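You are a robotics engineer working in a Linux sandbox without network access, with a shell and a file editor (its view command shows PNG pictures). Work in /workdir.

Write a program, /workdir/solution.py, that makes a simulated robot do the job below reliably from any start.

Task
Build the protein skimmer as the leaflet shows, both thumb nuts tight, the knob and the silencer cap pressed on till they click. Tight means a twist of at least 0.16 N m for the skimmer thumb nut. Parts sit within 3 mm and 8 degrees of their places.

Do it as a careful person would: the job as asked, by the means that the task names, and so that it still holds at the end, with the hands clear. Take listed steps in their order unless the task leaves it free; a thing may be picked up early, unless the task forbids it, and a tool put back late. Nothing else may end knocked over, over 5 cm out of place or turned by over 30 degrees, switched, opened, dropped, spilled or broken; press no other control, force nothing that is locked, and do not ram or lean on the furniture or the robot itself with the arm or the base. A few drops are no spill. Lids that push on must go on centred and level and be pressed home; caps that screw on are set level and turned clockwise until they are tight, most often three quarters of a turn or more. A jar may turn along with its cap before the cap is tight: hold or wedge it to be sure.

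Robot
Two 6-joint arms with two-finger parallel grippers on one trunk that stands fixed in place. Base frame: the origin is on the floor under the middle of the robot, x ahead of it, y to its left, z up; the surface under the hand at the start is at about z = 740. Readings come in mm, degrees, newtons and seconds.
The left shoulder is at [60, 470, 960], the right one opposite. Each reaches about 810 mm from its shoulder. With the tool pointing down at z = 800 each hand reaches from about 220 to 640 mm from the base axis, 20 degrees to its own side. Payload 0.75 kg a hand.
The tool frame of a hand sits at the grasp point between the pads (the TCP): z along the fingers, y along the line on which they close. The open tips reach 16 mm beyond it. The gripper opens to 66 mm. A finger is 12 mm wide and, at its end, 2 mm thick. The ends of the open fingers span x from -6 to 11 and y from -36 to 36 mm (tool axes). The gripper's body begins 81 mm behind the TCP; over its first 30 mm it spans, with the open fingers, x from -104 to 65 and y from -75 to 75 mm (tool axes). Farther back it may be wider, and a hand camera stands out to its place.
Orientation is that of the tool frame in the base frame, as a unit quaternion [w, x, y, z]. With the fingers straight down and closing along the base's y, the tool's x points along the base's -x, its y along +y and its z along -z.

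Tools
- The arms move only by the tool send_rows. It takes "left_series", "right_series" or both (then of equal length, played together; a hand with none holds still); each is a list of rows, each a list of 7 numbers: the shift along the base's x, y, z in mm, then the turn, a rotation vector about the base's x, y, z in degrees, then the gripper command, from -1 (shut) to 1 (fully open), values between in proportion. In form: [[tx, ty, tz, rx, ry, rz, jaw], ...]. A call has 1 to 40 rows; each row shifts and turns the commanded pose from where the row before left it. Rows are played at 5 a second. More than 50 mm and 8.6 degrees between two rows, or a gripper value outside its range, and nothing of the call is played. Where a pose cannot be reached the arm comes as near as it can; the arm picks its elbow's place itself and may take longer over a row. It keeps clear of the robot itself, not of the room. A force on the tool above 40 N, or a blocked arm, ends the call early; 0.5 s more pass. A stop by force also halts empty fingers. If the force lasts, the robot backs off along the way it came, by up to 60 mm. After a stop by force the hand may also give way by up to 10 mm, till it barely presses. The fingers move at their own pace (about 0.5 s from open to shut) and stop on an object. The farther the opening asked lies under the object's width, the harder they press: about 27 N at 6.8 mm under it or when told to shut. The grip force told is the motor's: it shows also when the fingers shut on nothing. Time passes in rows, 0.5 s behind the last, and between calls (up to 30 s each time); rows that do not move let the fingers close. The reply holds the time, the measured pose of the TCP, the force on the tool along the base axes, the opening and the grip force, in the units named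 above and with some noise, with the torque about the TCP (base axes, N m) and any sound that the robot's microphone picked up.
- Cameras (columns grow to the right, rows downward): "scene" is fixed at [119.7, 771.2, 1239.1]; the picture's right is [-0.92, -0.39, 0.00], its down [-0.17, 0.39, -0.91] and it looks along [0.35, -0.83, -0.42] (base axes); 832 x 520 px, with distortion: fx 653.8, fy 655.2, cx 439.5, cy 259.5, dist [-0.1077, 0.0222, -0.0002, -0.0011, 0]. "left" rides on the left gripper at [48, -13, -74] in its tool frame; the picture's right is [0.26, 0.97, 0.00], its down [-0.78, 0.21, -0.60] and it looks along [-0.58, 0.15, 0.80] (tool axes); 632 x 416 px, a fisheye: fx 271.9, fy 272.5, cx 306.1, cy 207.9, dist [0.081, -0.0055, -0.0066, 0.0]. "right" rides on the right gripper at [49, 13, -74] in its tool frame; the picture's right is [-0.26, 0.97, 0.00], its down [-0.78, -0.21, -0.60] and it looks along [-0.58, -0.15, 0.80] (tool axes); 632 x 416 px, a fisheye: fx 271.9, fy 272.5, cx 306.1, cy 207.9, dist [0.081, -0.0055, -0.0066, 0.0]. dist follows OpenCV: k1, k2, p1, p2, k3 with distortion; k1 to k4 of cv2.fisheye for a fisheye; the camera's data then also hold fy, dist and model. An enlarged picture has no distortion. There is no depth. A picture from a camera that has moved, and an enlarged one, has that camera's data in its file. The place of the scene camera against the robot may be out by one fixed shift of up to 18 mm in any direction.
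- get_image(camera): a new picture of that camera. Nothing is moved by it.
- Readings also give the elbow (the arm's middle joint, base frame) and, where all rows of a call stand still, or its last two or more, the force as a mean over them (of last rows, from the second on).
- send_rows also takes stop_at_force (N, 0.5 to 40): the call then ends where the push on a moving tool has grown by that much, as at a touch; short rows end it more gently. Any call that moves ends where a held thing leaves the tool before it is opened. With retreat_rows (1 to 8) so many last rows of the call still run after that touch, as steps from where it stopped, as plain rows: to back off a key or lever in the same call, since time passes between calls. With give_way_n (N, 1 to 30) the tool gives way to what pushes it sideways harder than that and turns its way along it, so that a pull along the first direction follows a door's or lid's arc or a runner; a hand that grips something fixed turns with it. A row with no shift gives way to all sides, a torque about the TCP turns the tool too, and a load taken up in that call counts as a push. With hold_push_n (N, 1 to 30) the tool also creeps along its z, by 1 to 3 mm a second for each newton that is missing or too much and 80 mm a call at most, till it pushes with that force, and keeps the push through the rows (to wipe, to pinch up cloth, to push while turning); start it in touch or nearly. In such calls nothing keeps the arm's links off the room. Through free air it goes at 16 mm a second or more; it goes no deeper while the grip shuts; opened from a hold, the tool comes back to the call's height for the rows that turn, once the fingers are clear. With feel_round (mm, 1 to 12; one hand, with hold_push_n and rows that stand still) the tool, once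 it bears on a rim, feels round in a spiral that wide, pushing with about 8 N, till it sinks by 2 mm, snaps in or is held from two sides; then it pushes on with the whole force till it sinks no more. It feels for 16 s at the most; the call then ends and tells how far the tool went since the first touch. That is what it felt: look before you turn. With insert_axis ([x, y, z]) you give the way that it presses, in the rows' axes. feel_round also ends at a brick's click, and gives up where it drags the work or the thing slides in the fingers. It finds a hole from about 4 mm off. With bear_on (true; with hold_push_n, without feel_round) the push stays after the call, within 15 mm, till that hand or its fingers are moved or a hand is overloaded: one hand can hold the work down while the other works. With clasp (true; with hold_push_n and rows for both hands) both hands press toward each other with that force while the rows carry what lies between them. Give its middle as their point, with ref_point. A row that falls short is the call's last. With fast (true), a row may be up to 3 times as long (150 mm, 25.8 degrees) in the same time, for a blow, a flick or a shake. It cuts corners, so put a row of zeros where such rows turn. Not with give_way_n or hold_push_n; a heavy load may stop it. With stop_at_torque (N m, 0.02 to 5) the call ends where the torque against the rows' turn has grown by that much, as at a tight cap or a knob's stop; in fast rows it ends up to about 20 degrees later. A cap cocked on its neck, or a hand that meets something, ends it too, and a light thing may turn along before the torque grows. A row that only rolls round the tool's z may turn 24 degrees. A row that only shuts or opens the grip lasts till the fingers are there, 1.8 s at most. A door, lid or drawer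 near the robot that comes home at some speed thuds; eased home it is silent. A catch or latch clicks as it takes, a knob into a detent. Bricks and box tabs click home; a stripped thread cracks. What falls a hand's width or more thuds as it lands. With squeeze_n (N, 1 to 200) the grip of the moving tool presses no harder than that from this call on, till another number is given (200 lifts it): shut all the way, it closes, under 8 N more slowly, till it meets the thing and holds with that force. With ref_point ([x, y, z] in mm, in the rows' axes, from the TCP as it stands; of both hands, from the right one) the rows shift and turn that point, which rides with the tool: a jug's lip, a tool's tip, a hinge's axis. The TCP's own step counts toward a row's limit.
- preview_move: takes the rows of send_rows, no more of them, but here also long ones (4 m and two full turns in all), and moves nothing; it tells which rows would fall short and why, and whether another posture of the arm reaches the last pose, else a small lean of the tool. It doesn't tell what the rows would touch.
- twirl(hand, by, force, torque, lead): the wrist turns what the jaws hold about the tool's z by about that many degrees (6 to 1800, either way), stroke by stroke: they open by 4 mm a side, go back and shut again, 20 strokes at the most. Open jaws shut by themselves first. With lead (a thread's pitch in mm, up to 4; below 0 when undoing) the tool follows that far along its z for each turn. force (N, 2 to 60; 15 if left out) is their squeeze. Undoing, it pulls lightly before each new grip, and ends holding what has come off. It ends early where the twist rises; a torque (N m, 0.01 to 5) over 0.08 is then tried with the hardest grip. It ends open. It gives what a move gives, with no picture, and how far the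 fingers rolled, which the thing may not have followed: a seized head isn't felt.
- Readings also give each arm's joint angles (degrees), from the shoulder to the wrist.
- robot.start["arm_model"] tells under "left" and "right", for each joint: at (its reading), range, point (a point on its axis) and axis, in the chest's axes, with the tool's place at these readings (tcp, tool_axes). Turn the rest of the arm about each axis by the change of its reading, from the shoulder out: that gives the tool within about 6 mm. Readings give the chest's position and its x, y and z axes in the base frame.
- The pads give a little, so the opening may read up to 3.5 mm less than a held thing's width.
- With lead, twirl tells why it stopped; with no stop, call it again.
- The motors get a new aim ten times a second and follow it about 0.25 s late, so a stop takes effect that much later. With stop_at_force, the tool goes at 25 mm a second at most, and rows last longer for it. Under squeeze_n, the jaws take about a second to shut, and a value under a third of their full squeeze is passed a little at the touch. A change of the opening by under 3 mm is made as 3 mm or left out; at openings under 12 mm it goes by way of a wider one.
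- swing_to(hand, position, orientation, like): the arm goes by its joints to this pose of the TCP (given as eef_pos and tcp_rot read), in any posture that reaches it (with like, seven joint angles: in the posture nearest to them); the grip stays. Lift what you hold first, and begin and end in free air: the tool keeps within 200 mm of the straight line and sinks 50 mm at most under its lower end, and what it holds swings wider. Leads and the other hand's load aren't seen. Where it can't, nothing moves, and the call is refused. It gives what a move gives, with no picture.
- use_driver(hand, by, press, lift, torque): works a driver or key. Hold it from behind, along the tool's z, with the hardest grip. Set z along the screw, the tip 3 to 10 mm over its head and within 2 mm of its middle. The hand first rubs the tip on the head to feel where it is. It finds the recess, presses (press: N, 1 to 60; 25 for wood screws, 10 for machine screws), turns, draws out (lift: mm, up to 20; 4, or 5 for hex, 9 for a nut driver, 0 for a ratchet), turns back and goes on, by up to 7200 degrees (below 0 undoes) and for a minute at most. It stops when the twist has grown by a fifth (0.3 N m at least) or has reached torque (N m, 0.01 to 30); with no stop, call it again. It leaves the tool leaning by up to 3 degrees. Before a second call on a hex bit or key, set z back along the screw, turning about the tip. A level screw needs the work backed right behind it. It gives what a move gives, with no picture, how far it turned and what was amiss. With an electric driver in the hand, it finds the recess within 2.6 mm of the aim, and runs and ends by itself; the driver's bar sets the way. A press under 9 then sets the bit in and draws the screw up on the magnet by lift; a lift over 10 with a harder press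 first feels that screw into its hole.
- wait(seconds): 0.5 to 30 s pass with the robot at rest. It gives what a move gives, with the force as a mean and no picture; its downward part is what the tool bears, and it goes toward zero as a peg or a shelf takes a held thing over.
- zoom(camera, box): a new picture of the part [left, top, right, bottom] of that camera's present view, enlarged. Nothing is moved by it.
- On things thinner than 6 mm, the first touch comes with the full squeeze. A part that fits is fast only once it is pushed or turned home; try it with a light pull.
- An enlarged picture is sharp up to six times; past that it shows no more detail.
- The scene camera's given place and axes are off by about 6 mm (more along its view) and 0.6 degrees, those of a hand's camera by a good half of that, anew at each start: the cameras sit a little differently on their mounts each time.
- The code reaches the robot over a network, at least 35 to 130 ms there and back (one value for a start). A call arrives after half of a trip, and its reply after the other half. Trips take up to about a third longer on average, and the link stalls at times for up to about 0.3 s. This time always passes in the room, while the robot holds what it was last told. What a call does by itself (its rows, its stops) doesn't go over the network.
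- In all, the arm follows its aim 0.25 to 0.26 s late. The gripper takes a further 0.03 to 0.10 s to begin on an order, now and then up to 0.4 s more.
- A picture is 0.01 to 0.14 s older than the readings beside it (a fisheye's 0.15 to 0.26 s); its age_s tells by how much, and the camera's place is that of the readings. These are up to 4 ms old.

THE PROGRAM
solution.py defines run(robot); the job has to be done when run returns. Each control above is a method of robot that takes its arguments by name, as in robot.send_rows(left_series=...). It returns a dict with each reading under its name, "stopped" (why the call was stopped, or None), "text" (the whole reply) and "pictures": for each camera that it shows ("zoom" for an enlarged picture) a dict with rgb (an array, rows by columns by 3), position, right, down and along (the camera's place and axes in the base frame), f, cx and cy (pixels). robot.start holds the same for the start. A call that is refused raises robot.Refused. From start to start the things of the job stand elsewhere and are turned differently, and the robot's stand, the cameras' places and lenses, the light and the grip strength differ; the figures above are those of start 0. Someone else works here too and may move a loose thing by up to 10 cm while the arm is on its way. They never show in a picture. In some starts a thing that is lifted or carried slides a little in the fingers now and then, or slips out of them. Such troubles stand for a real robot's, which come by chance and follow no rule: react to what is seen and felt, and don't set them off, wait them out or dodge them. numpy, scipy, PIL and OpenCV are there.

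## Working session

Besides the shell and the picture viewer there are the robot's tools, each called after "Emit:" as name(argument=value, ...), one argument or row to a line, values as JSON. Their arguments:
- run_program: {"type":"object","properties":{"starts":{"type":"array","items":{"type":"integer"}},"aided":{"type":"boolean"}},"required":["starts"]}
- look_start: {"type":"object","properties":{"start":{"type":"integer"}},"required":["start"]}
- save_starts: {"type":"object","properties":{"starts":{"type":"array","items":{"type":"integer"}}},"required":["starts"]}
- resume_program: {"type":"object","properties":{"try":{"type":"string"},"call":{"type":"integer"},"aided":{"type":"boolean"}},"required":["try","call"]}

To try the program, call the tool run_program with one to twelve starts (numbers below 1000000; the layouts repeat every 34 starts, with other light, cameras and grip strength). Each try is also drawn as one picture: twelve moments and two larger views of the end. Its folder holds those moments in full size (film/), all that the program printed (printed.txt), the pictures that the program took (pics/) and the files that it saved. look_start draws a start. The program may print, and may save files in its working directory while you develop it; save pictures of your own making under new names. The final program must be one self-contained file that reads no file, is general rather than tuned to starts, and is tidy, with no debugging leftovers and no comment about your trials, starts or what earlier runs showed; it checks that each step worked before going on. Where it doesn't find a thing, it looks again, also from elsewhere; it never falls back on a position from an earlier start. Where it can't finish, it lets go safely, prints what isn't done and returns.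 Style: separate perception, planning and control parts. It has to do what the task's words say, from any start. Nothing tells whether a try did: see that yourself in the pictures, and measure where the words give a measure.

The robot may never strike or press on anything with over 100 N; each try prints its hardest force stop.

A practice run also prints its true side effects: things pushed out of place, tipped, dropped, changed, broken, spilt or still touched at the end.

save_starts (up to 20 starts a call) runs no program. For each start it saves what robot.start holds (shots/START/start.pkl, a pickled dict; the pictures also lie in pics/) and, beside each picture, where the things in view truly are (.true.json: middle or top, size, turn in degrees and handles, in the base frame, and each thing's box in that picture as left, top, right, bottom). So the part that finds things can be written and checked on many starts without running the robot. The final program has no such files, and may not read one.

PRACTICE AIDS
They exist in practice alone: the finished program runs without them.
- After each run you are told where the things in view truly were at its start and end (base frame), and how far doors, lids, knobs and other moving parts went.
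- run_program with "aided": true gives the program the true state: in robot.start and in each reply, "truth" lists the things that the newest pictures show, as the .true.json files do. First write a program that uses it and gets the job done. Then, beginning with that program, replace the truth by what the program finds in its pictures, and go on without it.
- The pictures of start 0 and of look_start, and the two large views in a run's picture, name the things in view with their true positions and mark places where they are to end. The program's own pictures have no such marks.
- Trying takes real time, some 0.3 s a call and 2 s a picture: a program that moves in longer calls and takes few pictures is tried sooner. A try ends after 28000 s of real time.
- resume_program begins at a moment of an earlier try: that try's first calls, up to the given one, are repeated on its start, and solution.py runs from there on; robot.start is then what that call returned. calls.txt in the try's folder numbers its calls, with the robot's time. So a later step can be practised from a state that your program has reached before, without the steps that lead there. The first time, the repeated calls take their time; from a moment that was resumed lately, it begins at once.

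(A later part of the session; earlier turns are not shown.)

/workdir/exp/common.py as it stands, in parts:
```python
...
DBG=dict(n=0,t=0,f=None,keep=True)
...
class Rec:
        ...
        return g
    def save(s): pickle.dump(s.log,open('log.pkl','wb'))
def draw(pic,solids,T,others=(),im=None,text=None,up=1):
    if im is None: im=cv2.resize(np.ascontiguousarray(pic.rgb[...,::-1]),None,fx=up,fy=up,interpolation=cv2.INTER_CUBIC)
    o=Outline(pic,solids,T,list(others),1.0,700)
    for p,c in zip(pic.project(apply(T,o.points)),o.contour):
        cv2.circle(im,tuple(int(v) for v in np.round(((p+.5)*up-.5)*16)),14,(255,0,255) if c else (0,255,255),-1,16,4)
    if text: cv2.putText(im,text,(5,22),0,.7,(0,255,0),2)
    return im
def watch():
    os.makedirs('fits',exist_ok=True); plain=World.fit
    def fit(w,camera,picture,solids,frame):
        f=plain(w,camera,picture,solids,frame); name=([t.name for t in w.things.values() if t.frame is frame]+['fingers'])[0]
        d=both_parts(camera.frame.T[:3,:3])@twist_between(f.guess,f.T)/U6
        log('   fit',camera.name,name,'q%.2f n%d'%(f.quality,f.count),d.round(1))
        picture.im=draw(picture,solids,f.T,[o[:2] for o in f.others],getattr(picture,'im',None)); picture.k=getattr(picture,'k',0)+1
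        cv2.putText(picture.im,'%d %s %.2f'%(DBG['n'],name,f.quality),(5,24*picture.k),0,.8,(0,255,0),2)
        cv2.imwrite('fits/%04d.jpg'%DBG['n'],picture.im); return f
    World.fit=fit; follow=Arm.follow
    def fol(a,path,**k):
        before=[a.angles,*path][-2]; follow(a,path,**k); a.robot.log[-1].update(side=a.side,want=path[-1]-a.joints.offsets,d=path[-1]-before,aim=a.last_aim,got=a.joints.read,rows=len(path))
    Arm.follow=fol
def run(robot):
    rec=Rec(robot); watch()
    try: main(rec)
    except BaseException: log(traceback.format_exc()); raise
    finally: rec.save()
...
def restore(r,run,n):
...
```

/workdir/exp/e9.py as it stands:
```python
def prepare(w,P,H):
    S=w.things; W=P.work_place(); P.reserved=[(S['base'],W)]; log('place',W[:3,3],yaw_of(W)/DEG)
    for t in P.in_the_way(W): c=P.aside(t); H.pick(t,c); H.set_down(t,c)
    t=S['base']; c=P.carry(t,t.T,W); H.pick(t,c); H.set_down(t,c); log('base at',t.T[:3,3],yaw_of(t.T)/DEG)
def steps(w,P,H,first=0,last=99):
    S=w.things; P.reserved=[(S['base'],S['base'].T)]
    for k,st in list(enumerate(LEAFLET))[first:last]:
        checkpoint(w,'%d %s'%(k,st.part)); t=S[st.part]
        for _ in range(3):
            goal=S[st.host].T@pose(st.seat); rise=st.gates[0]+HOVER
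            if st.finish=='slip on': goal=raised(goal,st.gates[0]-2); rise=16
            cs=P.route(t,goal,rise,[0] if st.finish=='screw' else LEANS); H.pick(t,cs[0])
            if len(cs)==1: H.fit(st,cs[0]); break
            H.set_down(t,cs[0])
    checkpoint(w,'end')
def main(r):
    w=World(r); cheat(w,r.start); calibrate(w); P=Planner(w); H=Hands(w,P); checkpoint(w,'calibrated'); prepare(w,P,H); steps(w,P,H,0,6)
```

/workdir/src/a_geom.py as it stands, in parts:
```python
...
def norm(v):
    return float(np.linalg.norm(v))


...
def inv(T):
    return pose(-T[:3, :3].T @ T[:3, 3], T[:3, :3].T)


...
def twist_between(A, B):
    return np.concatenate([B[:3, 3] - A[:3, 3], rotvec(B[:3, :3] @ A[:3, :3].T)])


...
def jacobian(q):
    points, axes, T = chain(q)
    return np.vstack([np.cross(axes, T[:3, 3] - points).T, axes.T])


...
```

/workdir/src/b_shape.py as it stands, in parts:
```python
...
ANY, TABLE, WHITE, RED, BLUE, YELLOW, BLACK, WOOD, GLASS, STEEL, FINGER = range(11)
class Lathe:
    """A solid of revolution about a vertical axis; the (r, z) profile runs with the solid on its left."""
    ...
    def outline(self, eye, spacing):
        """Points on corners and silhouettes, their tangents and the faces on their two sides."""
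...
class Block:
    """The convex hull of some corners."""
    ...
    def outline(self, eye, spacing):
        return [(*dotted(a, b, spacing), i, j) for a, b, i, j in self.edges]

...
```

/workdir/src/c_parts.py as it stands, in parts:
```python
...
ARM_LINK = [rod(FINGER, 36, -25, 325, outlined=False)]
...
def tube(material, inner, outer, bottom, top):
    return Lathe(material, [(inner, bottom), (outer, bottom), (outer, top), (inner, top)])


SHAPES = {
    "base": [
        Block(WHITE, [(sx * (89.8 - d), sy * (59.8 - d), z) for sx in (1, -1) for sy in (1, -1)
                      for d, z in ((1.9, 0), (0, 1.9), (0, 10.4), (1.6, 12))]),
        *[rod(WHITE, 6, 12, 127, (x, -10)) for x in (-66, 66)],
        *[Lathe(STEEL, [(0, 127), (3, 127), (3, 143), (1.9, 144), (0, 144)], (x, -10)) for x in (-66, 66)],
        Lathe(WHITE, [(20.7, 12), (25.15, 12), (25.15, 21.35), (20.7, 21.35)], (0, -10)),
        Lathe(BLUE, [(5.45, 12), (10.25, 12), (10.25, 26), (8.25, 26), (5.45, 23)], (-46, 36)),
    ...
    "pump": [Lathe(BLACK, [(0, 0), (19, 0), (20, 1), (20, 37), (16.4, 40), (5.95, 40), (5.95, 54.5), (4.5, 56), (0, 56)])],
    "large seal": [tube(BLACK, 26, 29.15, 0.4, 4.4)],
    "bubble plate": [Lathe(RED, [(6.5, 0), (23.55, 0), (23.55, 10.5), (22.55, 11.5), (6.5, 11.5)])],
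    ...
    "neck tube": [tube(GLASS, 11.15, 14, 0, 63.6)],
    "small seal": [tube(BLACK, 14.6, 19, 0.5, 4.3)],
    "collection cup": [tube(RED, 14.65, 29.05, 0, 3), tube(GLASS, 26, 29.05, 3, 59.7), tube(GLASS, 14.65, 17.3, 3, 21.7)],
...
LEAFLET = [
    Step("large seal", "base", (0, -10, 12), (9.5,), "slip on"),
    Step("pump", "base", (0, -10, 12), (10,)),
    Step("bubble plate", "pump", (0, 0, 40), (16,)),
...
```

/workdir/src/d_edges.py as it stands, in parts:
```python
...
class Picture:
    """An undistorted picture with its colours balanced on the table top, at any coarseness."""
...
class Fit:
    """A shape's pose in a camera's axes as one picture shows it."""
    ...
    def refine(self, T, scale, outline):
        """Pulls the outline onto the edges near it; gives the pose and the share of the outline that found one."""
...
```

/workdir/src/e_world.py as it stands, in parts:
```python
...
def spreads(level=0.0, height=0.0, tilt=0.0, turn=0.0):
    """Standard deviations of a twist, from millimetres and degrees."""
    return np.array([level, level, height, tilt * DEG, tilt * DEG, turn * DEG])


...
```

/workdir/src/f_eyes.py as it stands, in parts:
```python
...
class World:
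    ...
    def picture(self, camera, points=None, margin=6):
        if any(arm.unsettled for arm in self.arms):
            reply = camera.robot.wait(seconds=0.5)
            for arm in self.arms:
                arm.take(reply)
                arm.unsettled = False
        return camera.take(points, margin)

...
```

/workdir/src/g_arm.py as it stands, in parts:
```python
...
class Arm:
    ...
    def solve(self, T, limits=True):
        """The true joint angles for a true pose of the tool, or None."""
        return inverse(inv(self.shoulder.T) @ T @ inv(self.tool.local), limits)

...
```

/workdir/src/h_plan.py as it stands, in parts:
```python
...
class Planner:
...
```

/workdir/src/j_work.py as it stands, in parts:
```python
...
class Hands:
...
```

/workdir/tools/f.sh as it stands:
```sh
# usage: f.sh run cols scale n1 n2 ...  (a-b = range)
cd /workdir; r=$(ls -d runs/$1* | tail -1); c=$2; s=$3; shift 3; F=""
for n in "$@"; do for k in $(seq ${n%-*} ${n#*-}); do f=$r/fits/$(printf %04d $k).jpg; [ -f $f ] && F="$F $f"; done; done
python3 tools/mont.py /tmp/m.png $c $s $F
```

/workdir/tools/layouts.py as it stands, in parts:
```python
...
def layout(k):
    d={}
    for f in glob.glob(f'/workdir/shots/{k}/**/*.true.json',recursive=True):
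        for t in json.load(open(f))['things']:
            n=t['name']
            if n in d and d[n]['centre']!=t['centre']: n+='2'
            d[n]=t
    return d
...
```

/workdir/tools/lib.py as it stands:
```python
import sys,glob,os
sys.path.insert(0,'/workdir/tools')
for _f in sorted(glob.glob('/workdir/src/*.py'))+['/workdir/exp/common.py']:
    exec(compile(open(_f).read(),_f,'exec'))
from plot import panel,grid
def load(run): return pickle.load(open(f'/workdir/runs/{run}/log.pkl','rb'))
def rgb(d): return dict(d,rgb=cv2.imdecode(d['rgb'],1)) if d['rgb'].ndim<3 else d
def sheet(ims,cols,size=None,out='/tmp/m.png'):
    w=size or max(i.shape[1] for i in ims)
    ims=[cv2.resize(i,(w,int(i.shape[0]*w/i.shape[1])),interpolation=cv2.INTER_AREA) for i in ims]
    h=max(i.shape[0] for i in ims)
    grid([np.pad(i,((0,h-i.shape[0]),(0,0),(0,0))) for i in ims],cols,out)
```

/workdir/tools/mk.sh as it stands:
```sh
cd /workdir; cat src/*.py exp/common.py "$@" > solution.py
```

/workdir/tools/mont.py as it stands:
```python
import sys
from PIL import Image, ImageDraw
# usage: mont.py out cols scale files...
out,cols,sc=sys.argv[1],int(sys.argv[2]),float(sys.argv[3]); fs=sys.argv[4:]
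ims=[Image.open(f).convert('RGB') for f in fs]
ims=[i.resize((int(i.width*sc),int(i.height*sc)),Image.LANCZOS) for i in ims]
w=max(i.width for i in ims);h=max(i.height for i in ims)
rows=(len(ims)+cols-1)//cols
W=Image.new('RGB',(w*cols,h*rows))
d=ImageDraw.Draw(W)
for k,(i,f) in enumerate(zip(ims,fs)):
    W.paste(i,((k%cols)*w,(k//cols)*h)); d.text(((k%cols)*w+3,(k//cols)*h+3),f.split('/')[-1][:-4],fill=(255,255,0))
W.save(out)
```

```bash
cd /workdir; sed -n '12,75p' runs/013_start3/dbg.txt | cut -c1-130; grep -E "aligned|probed" runs/013_start3/dbg.txt | tail -12
```

```text
30 46| CHECKPOINT calibrated
30 46| place [305.   0. 740.] 90.0
30 46| pick base right lean 28 cost 1.5
33 55|    fit right base q0.69 n445 [ 0.3  0.4  0.2  0.  -0.   0. ]
35 60|   at [-0.07  0.39  0.67 -0.12  0.29 -0.39]
36 62|   width 50.2
39 64|    fit right base q0.66 n450 [ 0.1 -1.2 -0.2  0.8  0.1 -0. ]
42 72|    fit right base q0.62 n450 [-0.1  0.  -0.  -0.  -0.   0. ]
48 81|    fit right base q0.66 n450 [ 0.4 -0.4 -0.  -0.1 -0.1  0.2]
48 81| base at [304.61  -2.26 740.  ] 90.31961020597633
48 81| CHECKPOINT 0 large seal
48 81| pick large seal left lean 0 cost 2.0
51 86|    fit left large seal q0.92 n450 [-0.5 -0.4 -0.9 -0.   0.  -0. ]
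54 89|   at [-0.04  0.59 -0.06  0.26  0.12 -0.26]
55 90|   width 2.9
58 93|    fit left large seal q0.93 n389 [ 0.5  0.4  0.3  0.2  0.2 -0.1]
63 111|    fit left large seal q0.91 n366 [-0.  -0.  -0.1 -0.  -0.  -0. ]
63 111|    fit left base q0.59 n399 [ 0.7  1.6 -0.2  0.1 -0.  -0.1]
64 111|    fit right large seal q0.87 n450 [ 1.4  1.7 -0.4 -0.1  0.  -0.2]
64 111|    fit right base q0.60 n450 [-0.3 -1.1  0.  -0.1  0.1  0. ]
64 111|   measured [ 2.09 22.37  0.17] F [-0.2 -0.3  2.2]
67 114|    fit left large seal q0.88 n325 [ 0.  -0.1 -0.2  0.   0.   0. ]
67 114|    fit left base q0.61 n392 [-0.1  0.4  0.4  0.   0.   0.1]
68 114|    fit right large seal q0.87 n450 [ 0.6  0.8 -0.5 -0.1  0.   0.2]
68 114|    fit right base q0.58 n450 [-0.3 -0.8  0.5  0.  -0.  -0.1]
68 114|   measured [ 1.3  10.66  0.14] F [-1.3  1.8  1.6]
71 118|   aligned [-0.04  0.24 11.88]
72 119|   probed [ 0.67 -0.02  9.33] [-7.6 13.4  8.4]
74 120|    fit left large seal q0.73 n308 [-0.2  0.1  0.3  0.1  0.6  0. ]
74 120|    fit left base q0.58 n347 [ 0.1 -0.1  0.3  0.   0.  -0.1]
75 120|    fit right large seal q0.82 n450 [ 0.6  0.7 -0.3 -0.5 -0.1  0.4]
75 120|    fit right base q0.60 n450 [-0.5 -1.   0.5  0.   0.   0.1]
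75 120|   measured [1.33 9.49 0.5 ] F [-7.5 13.3  8.8]
78 123|    fit left large seal q0.72 n317 [ 0.1 -0.2 -0.5  0.4  0.3  0. ]
78 123|    fit left base q0.55 n321 [-0.5  0.9  0.7 -0.  -0.   0.3]
79 123|    fit right large seal q0.82 n450 [ 0.1  0.6 -0.2 -0.2 -0.5 -0.9]
79 123|    fit right base q0.60 n450 [-0.4 -0.6  0.8  0.  -0.2  0.1]
79 123|   measured [1.26 9.48 0.24] F [ 2.6 -2.9 -7. ]
85 129|   aligned [-0.32 -0.22 12.6 ]
86 130|   probed [-1.66  0.26  9.  ] [-3.4  3.8  9.3]
88 132|    fit left large seal q0.84 n313 [ 0.1 -0.2  0.  -0.6 -0.3 -0.1]
88 132|    fit left base q0.63 n408 [ 0.   0.  -0.   0.   0.   0.1]
89 132|    fit right large seal q0.86 n450 [ 0.1  0.6 -0.4 -0.1  0.3 -0.3]
89 132|    fit right base q0.60 n450 [-0.4 -1.   0.1  0.   0.1 -0. ]
89 132|   measured [0.7  9.3  0.59] F [-3.6  5.8 10. ]
92 134|    fit left large seal q0.79 n315 [-0.1 -0.  -0.2 -0.1 -0.  -0. ]
92 134|    fit left base q0.59 n356 [-0.3  0.3  0.3  0.   0.  -0. ]
93 134|    fit right large seal q0.87 n450 [ 0.6  0.5 -0.2 -0.1  0.1  0.3]
93 134|    fit right base q0.59 n450 [-0.4 -0.7  0.4  0.   0.   0. ]
93 134|   measured [0.39 9.37 0.11] F [-5.5 12.   2.2]
98 139|   aligned [ 0.37  0.02 11.64]
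99 140|   probed [0.21 1.07 8.84] [0.  0.6 9.6]
101 142|    fit left large seal q0.67 n301 [-0.  -0.1  0.6 -0.5  0.4 -0. ]
101 142|    fit left base q0.59 n354 [ 0.2  0.   0.3 -0.   0.  -0. ]
102 142|    fit right large seal q0.83 n450 [ 0.3  0.9 -0.3 -0.2  0.7 -1.9]
102 142|    fit right base q0.60 n450 [-0.4 -0.7  0.3  0.   0.   0. ]
102 142|   measured [1.28 9.35 0.92] F [0.4 1.2 9.9]
105 144|    fit left large seal q0.81 n319 [ 0.2 -0.2 -1.   0.6  0.3 -0.2]
105 144|    fit left base q0.60 n372 [-0.   0.3  0.6 -0.   0.  -0. ]
106 144|    fit right large seal q0.85 n450 [ 0.1  0.3 -0.3  0.2 -0.4 -1.3]
106 144|    fit right base q0.60 n450 [-0.4 -0.8  0.4  0.   0.   0. ]
106 144|   measured [ 1.79 12.43  1.13] F [  6.5 -11.4  -3.6]
112 150|   aligned [-0.33  0.26 11.57]
113 152|   probed [ 0.45 -0.13  9.17] [-0.2  1.3 10.9]
112 150|   aligned [-0.33  0.26 11.57]
113 152|   probed [ 0.45 -0.13  9.17] [-0.2  1.3 10.9]
126 161|   aligned [ 0.16 -0.68 12.07]
127 163|   probed [ 1.88 -0.16  8.92] [-3.2  4.2  9.1]
140 173|   aligned [ 0.8  -0.59 13.43]
141 174|   probed [0.59 0.62 9.36] [-5.6  8.5  8. ]
154 184|   aligned [-0.34 -0.79  9.94]
155 185|   probed [ 0.63 -0.8   9.59] [-6.3 11.5  8.1]
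168 195|   aligned [-0.02 -0.1  11.41]
169 196|   probed [0.28 0.49 9.  ] [0.8 0.  8.5]
182 206|   aligned [ 1.27  1.5  12.21]
183 208|   probed [0.8  1.34 8.23] [-5.5 10.6  7.2]
```

```bash
cd /workdir; sh tools/f.sh 013 3 1 63 64 75 88 89 116
```

```text
(no output)
```

View /tmp/m.png

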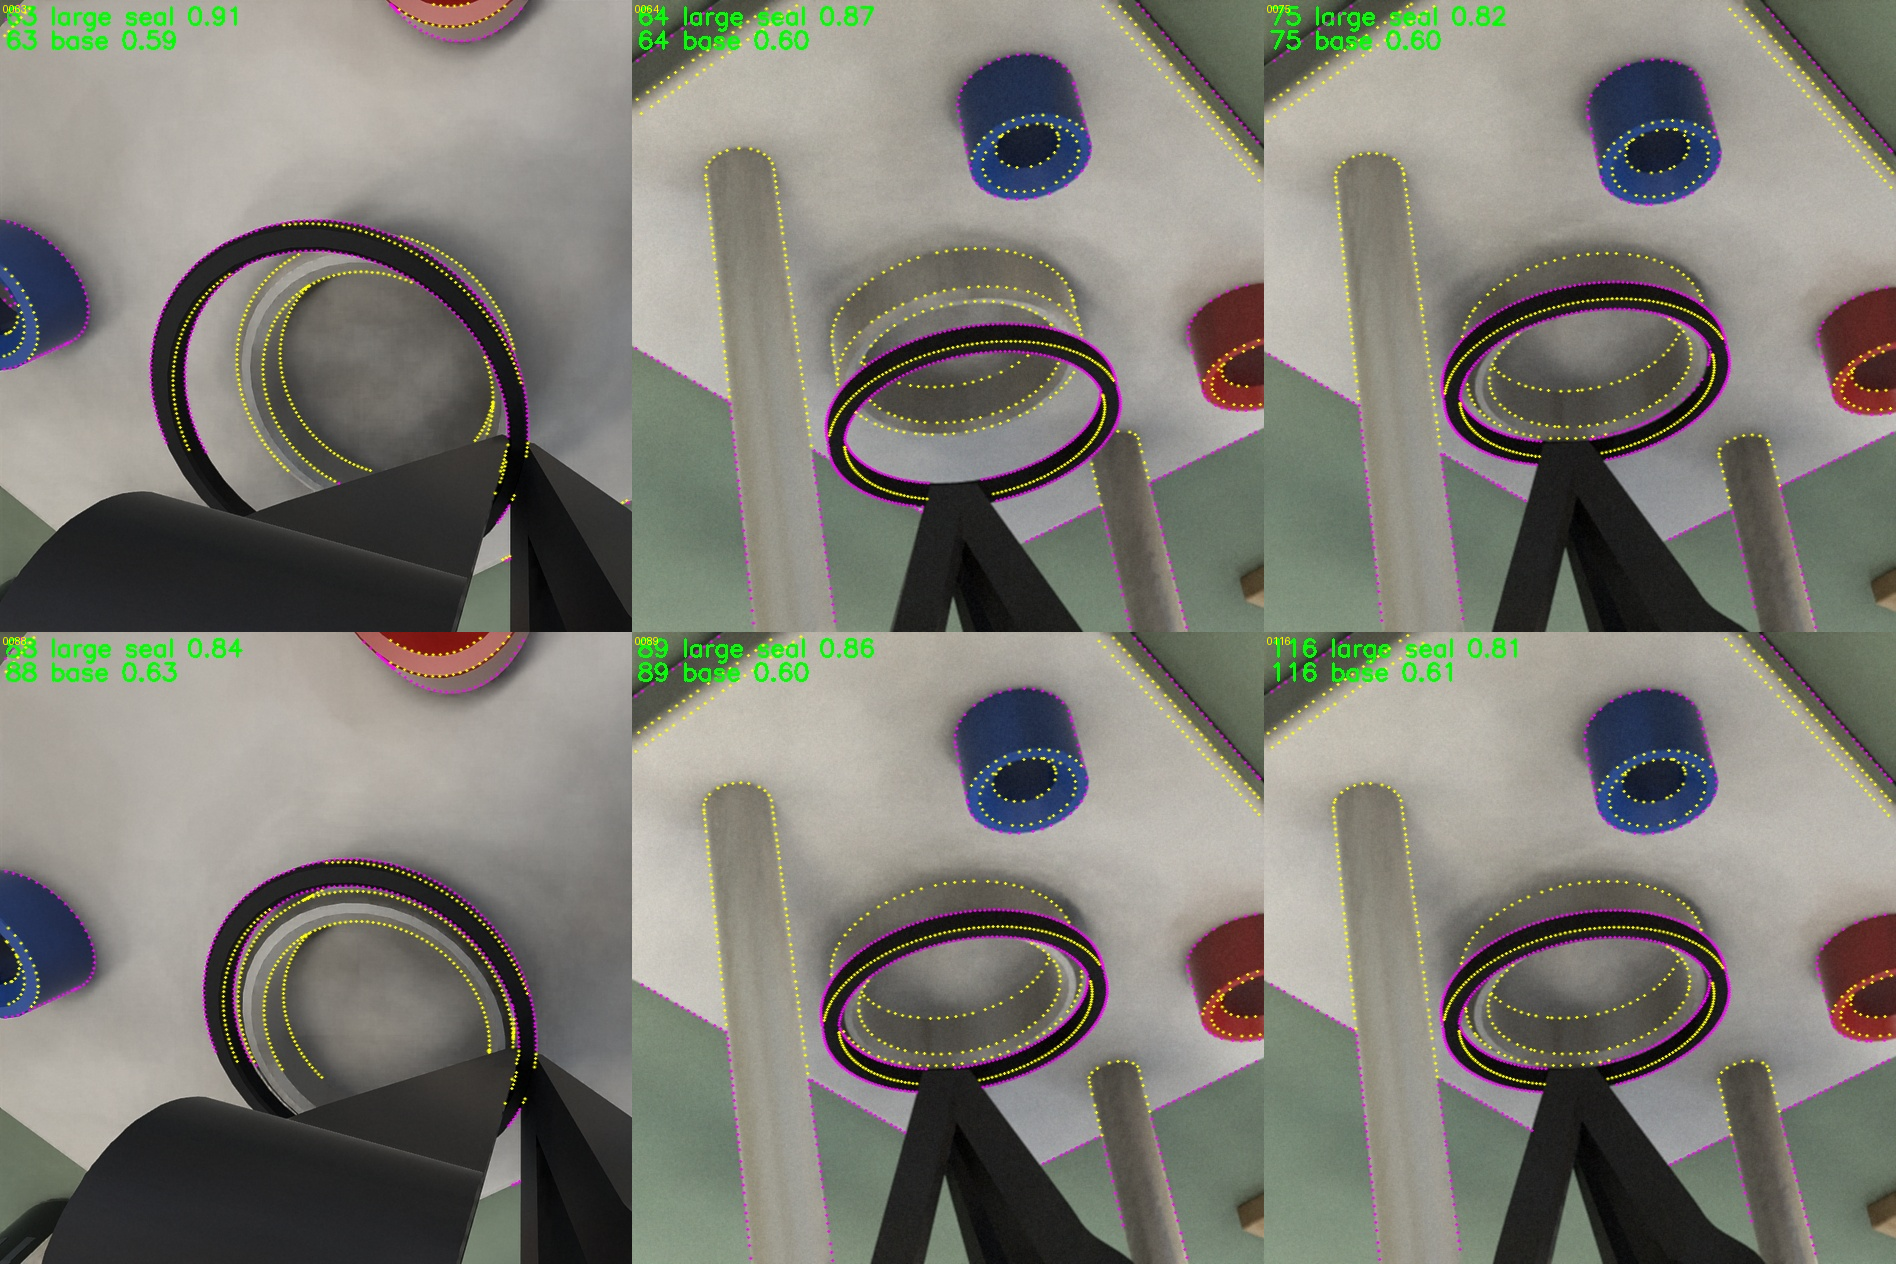

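```bash
cd /workdir; cat tools/bundle.py; python3 - <<'E'
import sys; sys.path.insert(0,'/workdir/tools')
from lib import *
from layouts import layout
for n,t in layout(3).items(): print(n,t['size'],t['foot_top_z'])
print(t)
E
```

```text
from prof import *
from scipy.spatial import cKDTree
def all_points(pic,solids,T,ref=None):
    eye=inv(T)[:3,3]; out=[]
    for k,s in enumerate(solids):
        if s.outlined:
            r=(ref or solids)[k]; reach=max(norm(eye-np.clip(eye,r.low,r.high)),40.)
            for pts,tg,f0,f1 in s.outline(eye,5*reach/pic.f): out.append(np.c_[pts,np.tile([k*1e3,f0*1e3,f1*1e3],(len(pts),1))])
    return np.vstack(out)
def bundle(name,make,P,views,W,wsd=spreads(2,.02,.01,1),fixed=(),iters=4,sig=2.,vsd=spreads(.4,.4,.1,.1),start=1.5):
    "views: dict(pic,C,args,others); W: pose of the shape in the room"
    P=dict(P); P0=dict(P); free=[k for k in P if k not in fixed]; W0=W; n=len(free)
    for it in range(iters):
        pr=np.r_[np.full(n,sig),wsd+1e-6]**-2.; H=np.diag(pr); g=pr*np.r_[[P0[k]-P[k] for k in free],twist_between(W,W0)]; Q=[]
        for v in views:
            pic=v['pic']; mk=lambda p:make(p,*v.get('args',())); S=mk(P); Ci=inv(v['C']); G=Ci@W; sd=vsd*(3 if v['cam']=='scene' else 1)
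            f=Fit(pic,S,G,np.diag((sd+(spreads(start,start) if it==0 else 0))**2),v['others']).run(); v['T']=f.T; v['S']=S; Q.append(f.quality)
            if f.quality<.15: continue
            o,T,res,w=f.matches; J=o.jacobian(pic,T); res=res+J@twist_between(G,T); key=np.c_[o.points,o.solid*1e3,o.faces*1e3]; K=[]
            for k in free:
                A=all_points(pic,mk({**P,k:P[k]+1e-4}),T,S); d,i=cKDTree(A).query(key)
                K.append(np.where(d<2e-3,(((A[i,:3]-o.points)@T[:3,:3].T)*J[:,:3]).sum(1)/1e-4,0))
            K=np.c_[np.array(K).T,J@both_parts(Ci[:3,:3])]; w=w/(.35**2+(.08*np.linalg.norm(J[:,:3],axis=1))**2)/5
            Hp=np.linalg.inv(J.T@(w[:,None]*J)+np.diag(sd**-2.)); B=K.T@(w[:,None]*J)
            H+=K.T@(w[:,None]*K)-B@Hp@B.T; g+=K.T@(w*res)-B@Hp@(J.T@(w*res))
        d=np.linalg.solve(H,g); sd=np.sqrt(np.diag(np.linalg.inv(H))); W=nudged(W,d[n:])
        for k,x in zip(free,d): P[k]+=x
    print(name,'q',np.round(Q[:6],2),' '.join('%s=%.2f%s'%(k,P[k],'(%.1f)'%s if s>.25 else '') for k,s in zip(free,sd)),'last',np.abs(d).max().round(2),'W',(twist_between(W0,W)/U6)[[0,1,2,5]])
    return P,W
def show(v): return draw(v['pic'],v['S'],v['T'],[o[:2] for o in v['others']])
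skimmer base [180.0, 120.0, 144.0] [740.0, 884.0]
large seal [58.0, 58.0, 5.0] [757.0, 762.0]
skimmer pump [40.0, 40.0, 56.0] [740.0, 796.0]
bubble plate [47.0, 47.0, 12.0] [740.0, 752.0]
body tube [58.0, 58.0, 110.0] [740.0, 850.0]
cone plate [160.0, 98.0, 50.0] [740.0, 790.0]
outlet pipe [16.0, 16.0, 150.0] [748.0, 898.0]
air pipe [10.0, 10.0, 145.0] [748.0, 893.0]
air silencer [37.0, 37.0, 36.0] [740.0, 776.0]
silencer foam [22.0, 22.0, 32.0] [740.0, 772.0]
neck tube [28.0, 28.0, 64.0] [740.0, 804.0]
small seal [38.0, 38.0, 5.0] [757.0, 762.0]
collection cup [58.0, 58.0, 60.0] [740.0, 800.0]
cup lid [60.0, 60.0, 26.0] [740.0, 766.0]
skimmer thumb nut [25.0, 24.0, 17.0] [740.0, 757.0]
skimmer thumb nut2 [25.0, 24.0, 17.0] [740.0, 757.0]
{'name': 'skimmer thumb nut', 'centre': [408.0, -137.0, 748.0], 'size': [25.0, 24.0, 17.0], 'yaw': -145.0, 'tilt': 0, 'foot_top_z': [740.0, 757.0], 'box': [94, 67, 121, 95]}
```

```bash
cd /workdir; python3 - <<'E'
s=open('exp/common.py').read()
s=s.replace("        picture.im=draw(","""        K={id(v):k for k,v in SHAPES.items()}
        FITS.append(dict(n=DBG['n'],cam=camera.name,name=name,T=f.T,G=f.guess,cov=f.covariance,C=camera.frame.T,q=f.quality,table=picture.table,others=[(K.get(id(s)) or [(b.material,b.corners) for b in s],T) for s,T,_ in f.others if s is not ARM_LINK]))
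        picture.im=draw(""")
s=s.replace("def watch():","FITS=[]\ndef watch():").replace("def save(s): pickle.dump(s.log,open('log.pkl','wb'))","def save(s): pickle.dump(s.log,open('log.pkl','wb')); pickle.dump(FITS,open('fits.pkl','wb'))")
open('exp/common.py','w').write(s)
open('tools/lib.py','a').write('''
class Replay:
    Refused=RuntimeError
    def __init__(s,run): s.L=load(run); s.start=s.L[0]['rep']; s.k=0
    def __getattr__(s,name):
        def f(**kw):
            s.k+=1; e=s.L[s.k]; assert e['call']==name,(s.k,name,e['call']); return dict(e['rep'],pictures={c:rgb(p) for c,p in e['rep']['pictures'].items()})
        return f
def views(run,name,lo=0,hi=1e9):
    L={e['n']:e for e in load(run)}; V=[]
    for v in pickle.load(open(f'/workdir/runs/{run}/fits.pkl','rb')):
        if v['name']==name and lo<=v['n']<=hi:
            v['pic']=Picture(rgb(L[v['n']]['rep']['pictures']['zoom']),v['table']); v['others']=[(SHAPES[s] if isinstance(s,str) else [Block(m,c) for m,c in s],T,True) for s,T in v['others']]; V.append(v)
    return V
''')
E
cat > tools/bundle.py <<'E'
from lib import *
def all_points(pic,solids,T,ref=None):
    eye=inv(T)[:3,3]; out=[]
    for k,s in enumerate(solids):
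        if s.outlined:
            r=(ref or solids)[k]; reach=max(norm(eye-np.clip(eye,r.low,r.high)),40.)
            for pts,tg,f0,f1 in s.outline(eye,5*reach/pic.f): out.append(np.c_[pts,np.tile([k*1e3,f0*1e3,f1*1e3],(len(pts),1))])
    return np.vstack(out)
def bundle(make,P,views,iters=4,sig=1.5,sd=spreads(.7,.7,.3,.3)):
    "each view keeps its own pose"
    P=dict(P); P0=dict(P); free=list(P); n=len(free)
    for it in range(iters):
        H=np.eye(n)/sig**2; g=np.array([P0[k]-P[k] for k in free])/sig**2; Q=[]
        for v in views:
            pic=v['pic']; S=make(**P); G=v.setdefault('T0',v['T'])
            f=Fit(pic,S,G,np.diag(sd**2),v['others']); f.T=v['T']
            for sc in (2.,1.,1.): o=f.outline(f.T,sc,900); f.T,q=f.refine(f.T,sc,o) if len(o)>8 else (f.T,0)
            v['T']=f.T; v['S']=S; Q.append(q)
            if q<.15: continue
            o,T,res,w=f.matches; J=o.jacobian(pic,T); res=res+J@twist_between(G,T); key=np.c_[o.points,o.solid*1e3,o.faces*1e3]; K=[]
            for k in free:
                A=all_points(pic,make(**{**P,k:P[k]+1e-4}),T,S); d,i=cKDTree(A).query(key)
                K.append(np.where(d<2e-3,(((A[i,:3]-o.points)@T[:3,:3].T)*J[:,:3]).sum(1)/1e-4,0))
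            K=np.array(K).T; w=w/(.35**2+(.08*np.linalg.norm(J[:,:3],axis=1))**2)/5
            Hp=np.linalg.inv(J.T@(w[:,None]*J)+np.diag(sd**-2.)); B=K.T@(w[:,None]*J)
            H+=K.T@(w[:,None]*K)-B@Hp@B.T; g+=K.T@(w*res)-B@Hp@(J.T@(w*res))
        d=np.linalg.solve(H,g); e=np.sqrt(np.diag(np.linalg.inv(H)))
        for k,x in zip(free,d): P[k]+=x
    print('q %.2f (was %.2f)'%(np.mean(Q),np.mean([v['q'] for v in views])),' '.join('%s=%.2f%s'%(k,P[k],'(%.1f)'%s if s>.2 else '') for k,s in zip(free,e)),'last',np.abs(d).max().round(2))
    return P
def show(v): return draw(v['pic'],v['S'],v['T'],[o[:2] for o in v['others']])
E
rm tools/fitparts.py tools/replay.py tools/fingers.pkl
cat > /tmp/t.py <<'E'
import sys; sys.path.insert(0,'/workdir/tools')
from lib import *
exec(open('/workdir/exp/e9.py').read(),sys.modules['lib'].__dict__)
os.makedirs('/tmp/rp',exist_ok=True); os.chdir('/tmp/rp'); t=time.time()
try: run(Replay('013_start3'))
except Exception as e: print(repr(e))
print(time.time()-t)
E
export OMP_NUM_THREADS=1 OPENBLAS_NUM_THREADS=1; python3 /tmp/t.py; cp /tmp/rp/fits.pkl runs/013_start3/
cat > /tmp/t.py <<'E'
import sys; sys.path.insert(0,'/workdir/tools')
from bundle import *
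V=views('013_start3','base',30,68)
def mk(ri,ro,zc,rt,zt,cy):
    S=list(SHAPES['base']); S[5]=Lathe(WHITE,[(ri,12),(ro,12),(ro,zc),(rt,zt),(ri,zt)],(0,cy)); return S
for z in (24,23,22): bundle(mk,dict(ri=20.7,ro=25.15,zc=z-2,rt=23.2,zt=z,cy=-10),V)
sheet([show(v) for v in V[-4:-2]]+[v['pic'].rgb[...,::-1] for v in V[-4:-2]],2)
E
python3 /tmp/t.py
```

```text
Trouble('the large seal does not go in')
29.69290566444397
q 0.60 (was 0.62) ri=20.88 ro=25.17 zc=21.54 rt=23.64 zt=23.70 cy=-9.92 last 0.1
q 0.61 (was 0.62) ri=20.80 ro=25.19 zc=21.42 rt=23.71 zt=22.90 cy=-9.94 last 0.04
q 0.61 (was 0.62) ri=20.69 ro=25.13 zc=20.57 rt=23.36 zt=21.70 cy=-9.96 last 0.15
```

View /tmp/m.png

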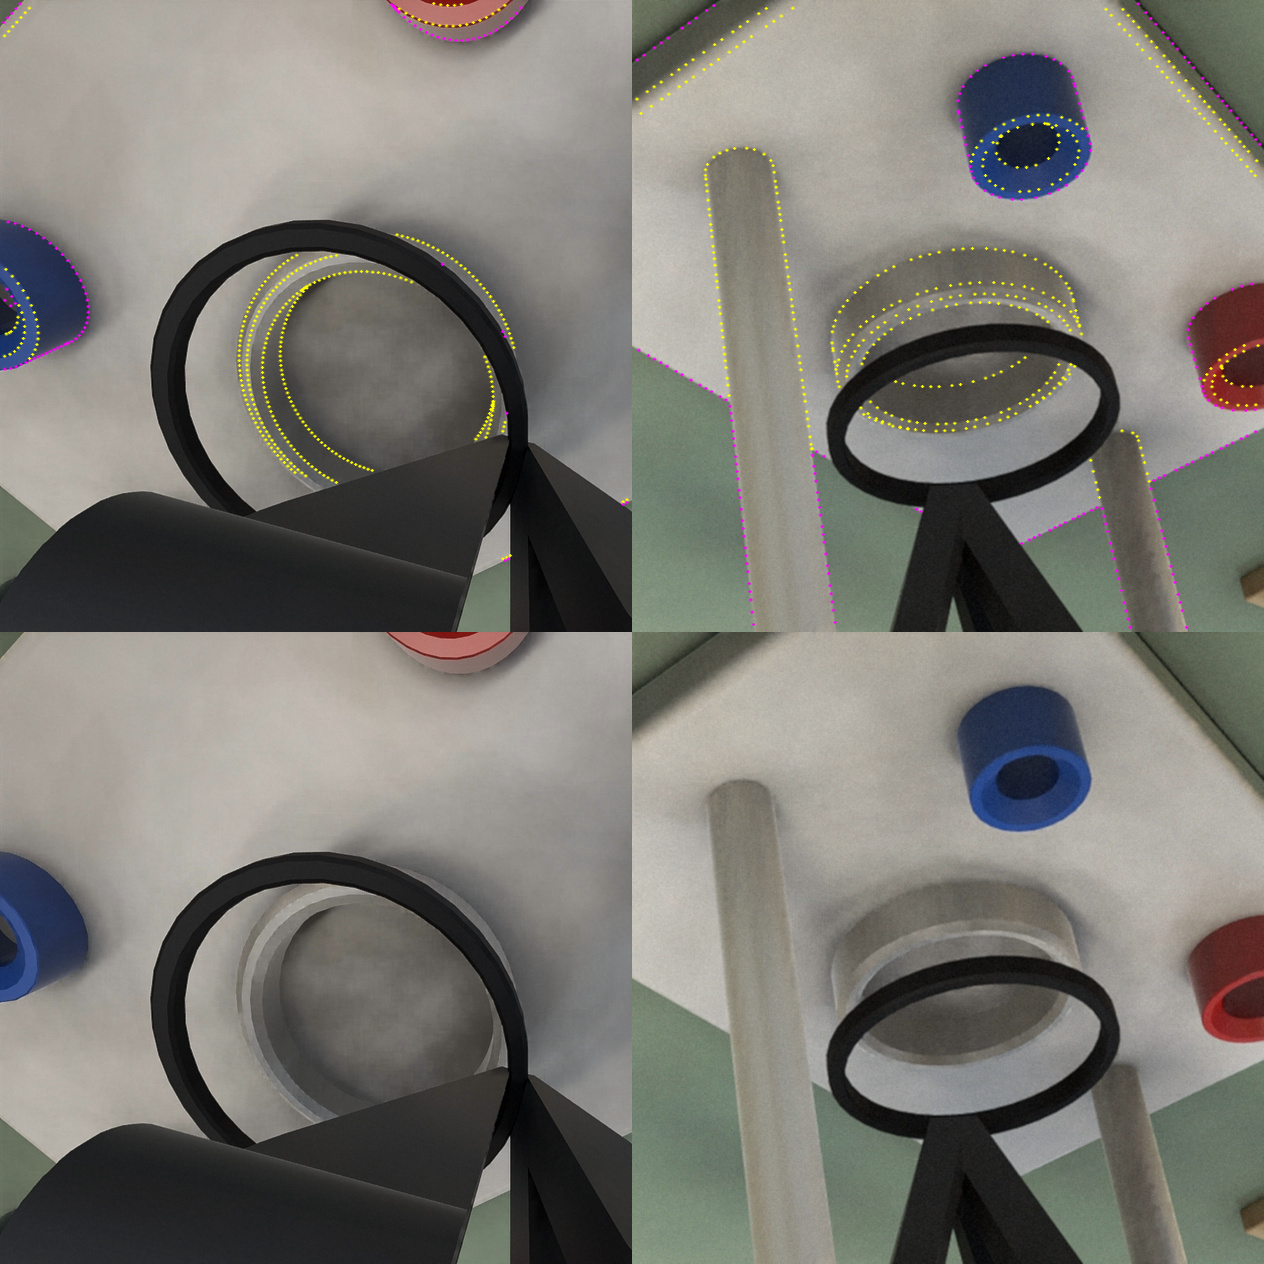

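```bash
cd /workdir; export OMP_NUM_THREADS=1 OPENBLAS_NUM_THREADS=1; cat > /tmp/t.py <<'E'
import sys; sys.path.insert(0,'/workdir/tools')
from bundle import *
V=views('013_start3','base',30,68)
def mk(ri,ro,zi,zo,r1,r2,zt):
    S=list(SHAPES['base']); S[5]=Lathe(WHITE,[(ri,12),(ro,12),(ro,zo),(r2,zt),(r1,zt),(ri,zi)],(0,-10)); return S
for z in (24,23): bundle(mk,dict(ri=20.7,ro=25.15,zi=21.4,zo=21.4,r1=22.3,r2=23.7,zt=z),V)
V=views('013_start3','large seal',30,80)
def mk(ri,ro,c,d,h): return [Lathe(BLACK,[(ri+c,0),(ro-c,0),(ro,d),(ro,h-d),(ro-c,h),(ri+c,h),(ri,h-d),(ri,d)])]
bundle(mk,dict(ri=25.9,ro=29.1,c=.8,d=.8,h=5),V)
E
python3 /tmp/t.py
```

```text
q 0.62 (was 0.62) ri=20.75 ro=25.21 zi=21.52 zo=21.48 r1=22.23 r2=23.71 zt=23.22 last 0.31
q 0.63 (was 0.62) ri=20.74 ro=25.20 zi=21.52 zo=21.42 r1=22.26 r2=23.71 zt=23.04 last 0.0
q 0.80 (was 0.85) ri=25.87 ro=29.13 c=0.61 d=0.60 h=4.91 last 0.0
```

```bash
cd /workdir
python3 - <<'E'
s=open('src/c_parts.py').read()
s=s.replace("[(20.7, 12), (25.15, 12), (25.15, 21.35), (20.7, 21.35)]","[(20.75, 12), (25.2, 12), (25.2, 21.5), (23.7, 23), (22.25, 23), (20.75, 21.5)]")
s=s.replace('''SHAPES = {''','''def seal(inner, outer, c):
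    return Lathe(BLACK, [(inner + c, 0), (outer - c, 0), (outer, c), (outer, 5 - c), (outer - c, 5), (inner + c, 5),
                         (inner, 5 - c), (inner, c)])


SHAPES = {''')
s=s.replace("tube(BLACK, 26, 29.15, 0.4, 4.4)","seal(25.87, 29.13, 0.65)").replace("tube(BLACK, 14.6, 19, 0.5, 4.3)","seal(14.55, 19.05, 0.8)")
s=s.replace('(9.5,), "slip on"','(11,), "slip on"').replace("(0, -10, 12), (10,)","(0, -10, 12), (11,)").replace("(47, 5)","(47, 6)")
open('src/c_parts.py','w').write(s)
E
cat > exp/r.py <<'E'
def main(r):
    w=restore(r,RUN,CALL); P=Planner(w); H=Hands(w,P); steps(w,P,H,FIRST,LAST)
E
cat > tools/rs.sh <<'E'
# usage: rs.sh RUN CALL FIRST LAST
cd /workdir; echo "RUN,CALL,FIRST,LAST='$1',$2,$3,$4" > /tmp/args.py; sh tools/mk.sh exp/e9.py /tmp/args.py exp/r.py
E
sh tools/rs.sh 013_start3 48 0 6
```

```text
(no output)
```

Emit:
resume_program(
  try="013_start3",
  call=48,
)

```text
start 3: the program crashed; ended at 147 s after 52 calls; force stops 0; side effects: none; picture: runs/014_start3/film.png
truly, at the start (base frame, mm): skimmer base middle [405.0, 3.0, 812.0], turned -170.0 degrees; large seal middle [278.0, 281.0, 759.0], turned -80.0 degrees; skimmer pump middle [330.0, -129.0, 768.0], turned -18.0 degrees; bubble plate middle [416.0, 174.0, 746.0], turned 84.0 degrees; body tube middle [558.0, 72.0, 795.0], turned 22.0 degrees; cone plate middle [585.0, 306.0, 765.0], turned 169.0 degrees; outlet pipe middle [556.0, -178.0, 823.0], turned -96.0 degrees; air pipe middle [550.0, -228.0, 820.0], turned -96.0 degrees; air silencer middle [461.0, -208.0, 758.0], turned 146.0 degrees; silencer foam middle [487.0, -105.0, 756.0], turned 20.0 degrees; neck tube middle [632.0, -297.0, 772.0], turned -82.0 degrees; small seal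 middle [292.0, 203.0, 759.0], turned -80.0 degrees; collection cup middle [392.0, -288.0, 770.0], turned -70.0 degrees; cup lid middle [301.0, -297.0, 753.0], turned -97.0 degrees; skimmer thumb nut middle [474.0, 114.0, 748.0], turned 1.0 degrees; skimmer thumb nut middle [408.0, -137.0, 748.0], turned -145.0 degrees
truly, at the end (base frame, mm): skimmer base middle [305.0, -1.0, 812.0], turned 90.0 degrees; large seal middle [316.0, -2.0, 764.0], turned -40.0 degrees; skimmer pump middle [330.0, -129.0, 768.0], turned -18.0 degrees; bubble plate middle [416.0, 174.0, 746.0], turned 84.0 degrees; body tube middle [558.0, 72.0, 795.0], turned 22.0 degrees; cone plate middle [585.0, 306.0, 765.0], turned 169.0 degrees; outlet pipe middle [556.0, -178.0, 823.0], turned -96.0 degrees; air pipe middle [550.0, -228.0, 820.0], turned -96.0 degrees; air silencer middle [461.0, -208.0, 758.0], turned 146.0 degrees; silencer foam middle [487.0, -105.0, 756.0], turned 20.0 degrees; neck tube middle [632.0, -297.0, 772.0], turned -82.0 degrees; small seal middle [293.0, 202.0, 759.0], turned -80.0 degrees; collection cup middle [392.0, -288.0, 770.0], turned -70.0 degrees; cup lid middle [301.0, -297.0, 753.0], turned -97.0 degrees; skimmer thumb nut middle [474.0, 114.0, 748.0], turned 1.0 degrees; skimmer thumb nut middle [408.0, -137.0, 748.0], turned -145.0 degrees
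Traceback (most recent call last):
  File "solution.py", line 1727, in run
    try: main(rec)
         ~~~~^^^^^
  File "solution.py", line 1793, in main
    w=restore(r,RUN,CALL); P=Planner(w); H=Hands(w,P); steps(w,P,H,FIRST,LAST)
                                                       ~~~~~^^^^^^^^^^^^^^^^^^
  File "solution.py", line 1785, in steps
    cs=P.route(t,goal,rise,[0] if st.finish=='screw' else LEANS); H.pick(t,cs[0])
                                                                  ~~~~~~^^^^^^^^^
  File "solution.py", line 1550, in pick
    self.reach(arm, thing, carry.grasp, open_width(thing))
    ~~~~~~~~~~^^^^^^^^^^^^^^^^^^^^^^^^^^^^^^^^^^^^^^^^^^^^
  File "solution.py", line 1574, in reach
    raise Trouble(f"the fingers met something at the {thing.name}")
<run_path>.Trouble: the fingers met something at the pump
```

```bash
cd /workdir; grep -v Trace runs/014_start3/dbg.txt | grep '|' | cut -c1-130 | tail -32; tail -5 runs/014_start3/calls.txt; sh tools/f.sh 014 3 0.8 72-100
```

```text
0 0| CHECKPOINT 0 large seal
0 0| pick large seal left lean 0 cost 2.1
51 86|    fit left large seal q0.84 n450 [-0.5 -0.3 -0.6 -0.   0.  -0. ]
56 91|   at [ 0.04 -0.6   0.1  -0.1   0.12  0.25]
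57 92|   width 2.5
60 94|    fit left large seal q0.82 n450 [ 2.6 -2.7  0.4 -0.3  0.4  1.5]
65 114|    fit left large seal q0.83 n450 [-0.1  0.1 -0.2  0.1 -0.2 -0. ]
65 114|    fit left base q0.63 n450 [ 0.5  1.3 -0.3  0.  -0.  -0.1]
66 114|    fit right large seal q0.82 n450 [ 1.3  1.2 -0.2  0.1  0.  -0.1]
66 114|    fit right base q0.60 n450 [-0.2 -0.7  0.1 -0.1  0.1  0.1]
66 114|   measured [ 2.85 23.79  0.31] F [0.5 1.2 2.2]
69 117|    fit left large seal q0.83 n450 [ 0.  -0.1 -0.1 -0.  -0.1  0. ]
69 117|    fit left base q0.62 n450 [0.1 0.3 0.1 0.  0.  0. ]
70 117|    fit right large seal q0.83 n450 [ 0.2  0.6 -0.4  0.   0.  -0.1]
70 117|    fit right base q0.59 n450 [-0.2 -0.6  0.3  0.  -0.  -0. ]
70 117|   measured [ 2.27 13.66  0.23] F [ 0.3 -0.9  2.2]
74 121|   aligned [-0.09 -0.21 13.39]
75 123|   probed [-0.07  0.34  9.39] [-4.1  5.9  5.3]
77 124|    fit left large seal q0.69 n450 [-0.  -0.  -0.  -0.2 -0.1 -0. ]
77 124|    fit left base q0.65 n447 [-0.1  0.   0.1  0.   0.  -0.1]
78 124|    fit right large seal q0.80 n450 [ 0.7  0.5 -0.4 -0.2  0.3 -0.4]
78 124|    fit right base q0.62 n450 [-0.3 -0.6  0.2 -0.   0.   0. ]
78 124|   measured [1.15 9.29 0.49] F [-4.   6.3  4.8]
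82 128|    fit left large seal q0.75 n450 [ 1.2 -0.7  7.  -0.7  0.3 -0. ]
82 128|    fit left base q0.64 n450 [-0.7  0.5  0.4 -0.  -0.   0. ]
83 128|    fit right large seal q0.79 n450 [ 0.1  0.7 -0.3 -0.   0.1  0. ]
83 128|    fit right base q0.60 n450 [-0.3 -0.5  0.3  0.   0.  -0. ]
83 128| DONE large seal [1.14 0.34 9.37] tilt 0.7
83 128| CHECKPOINT 1 pump
83 128| pick pump right lean 10 cost 1.0
86 132|    fit right pump q0.51 n450 [-0.1  0.5  0.   0.  -0.  -0. ]
100 147|   at [ 4.26 11.15 18.25  2.05 -1.88  0.77]
96 142.7 s send_rows
97 143.7 s send_rows
98 144.7 s send_rows
99 145.7 s send_rows
100 146.7 s send_rows
```

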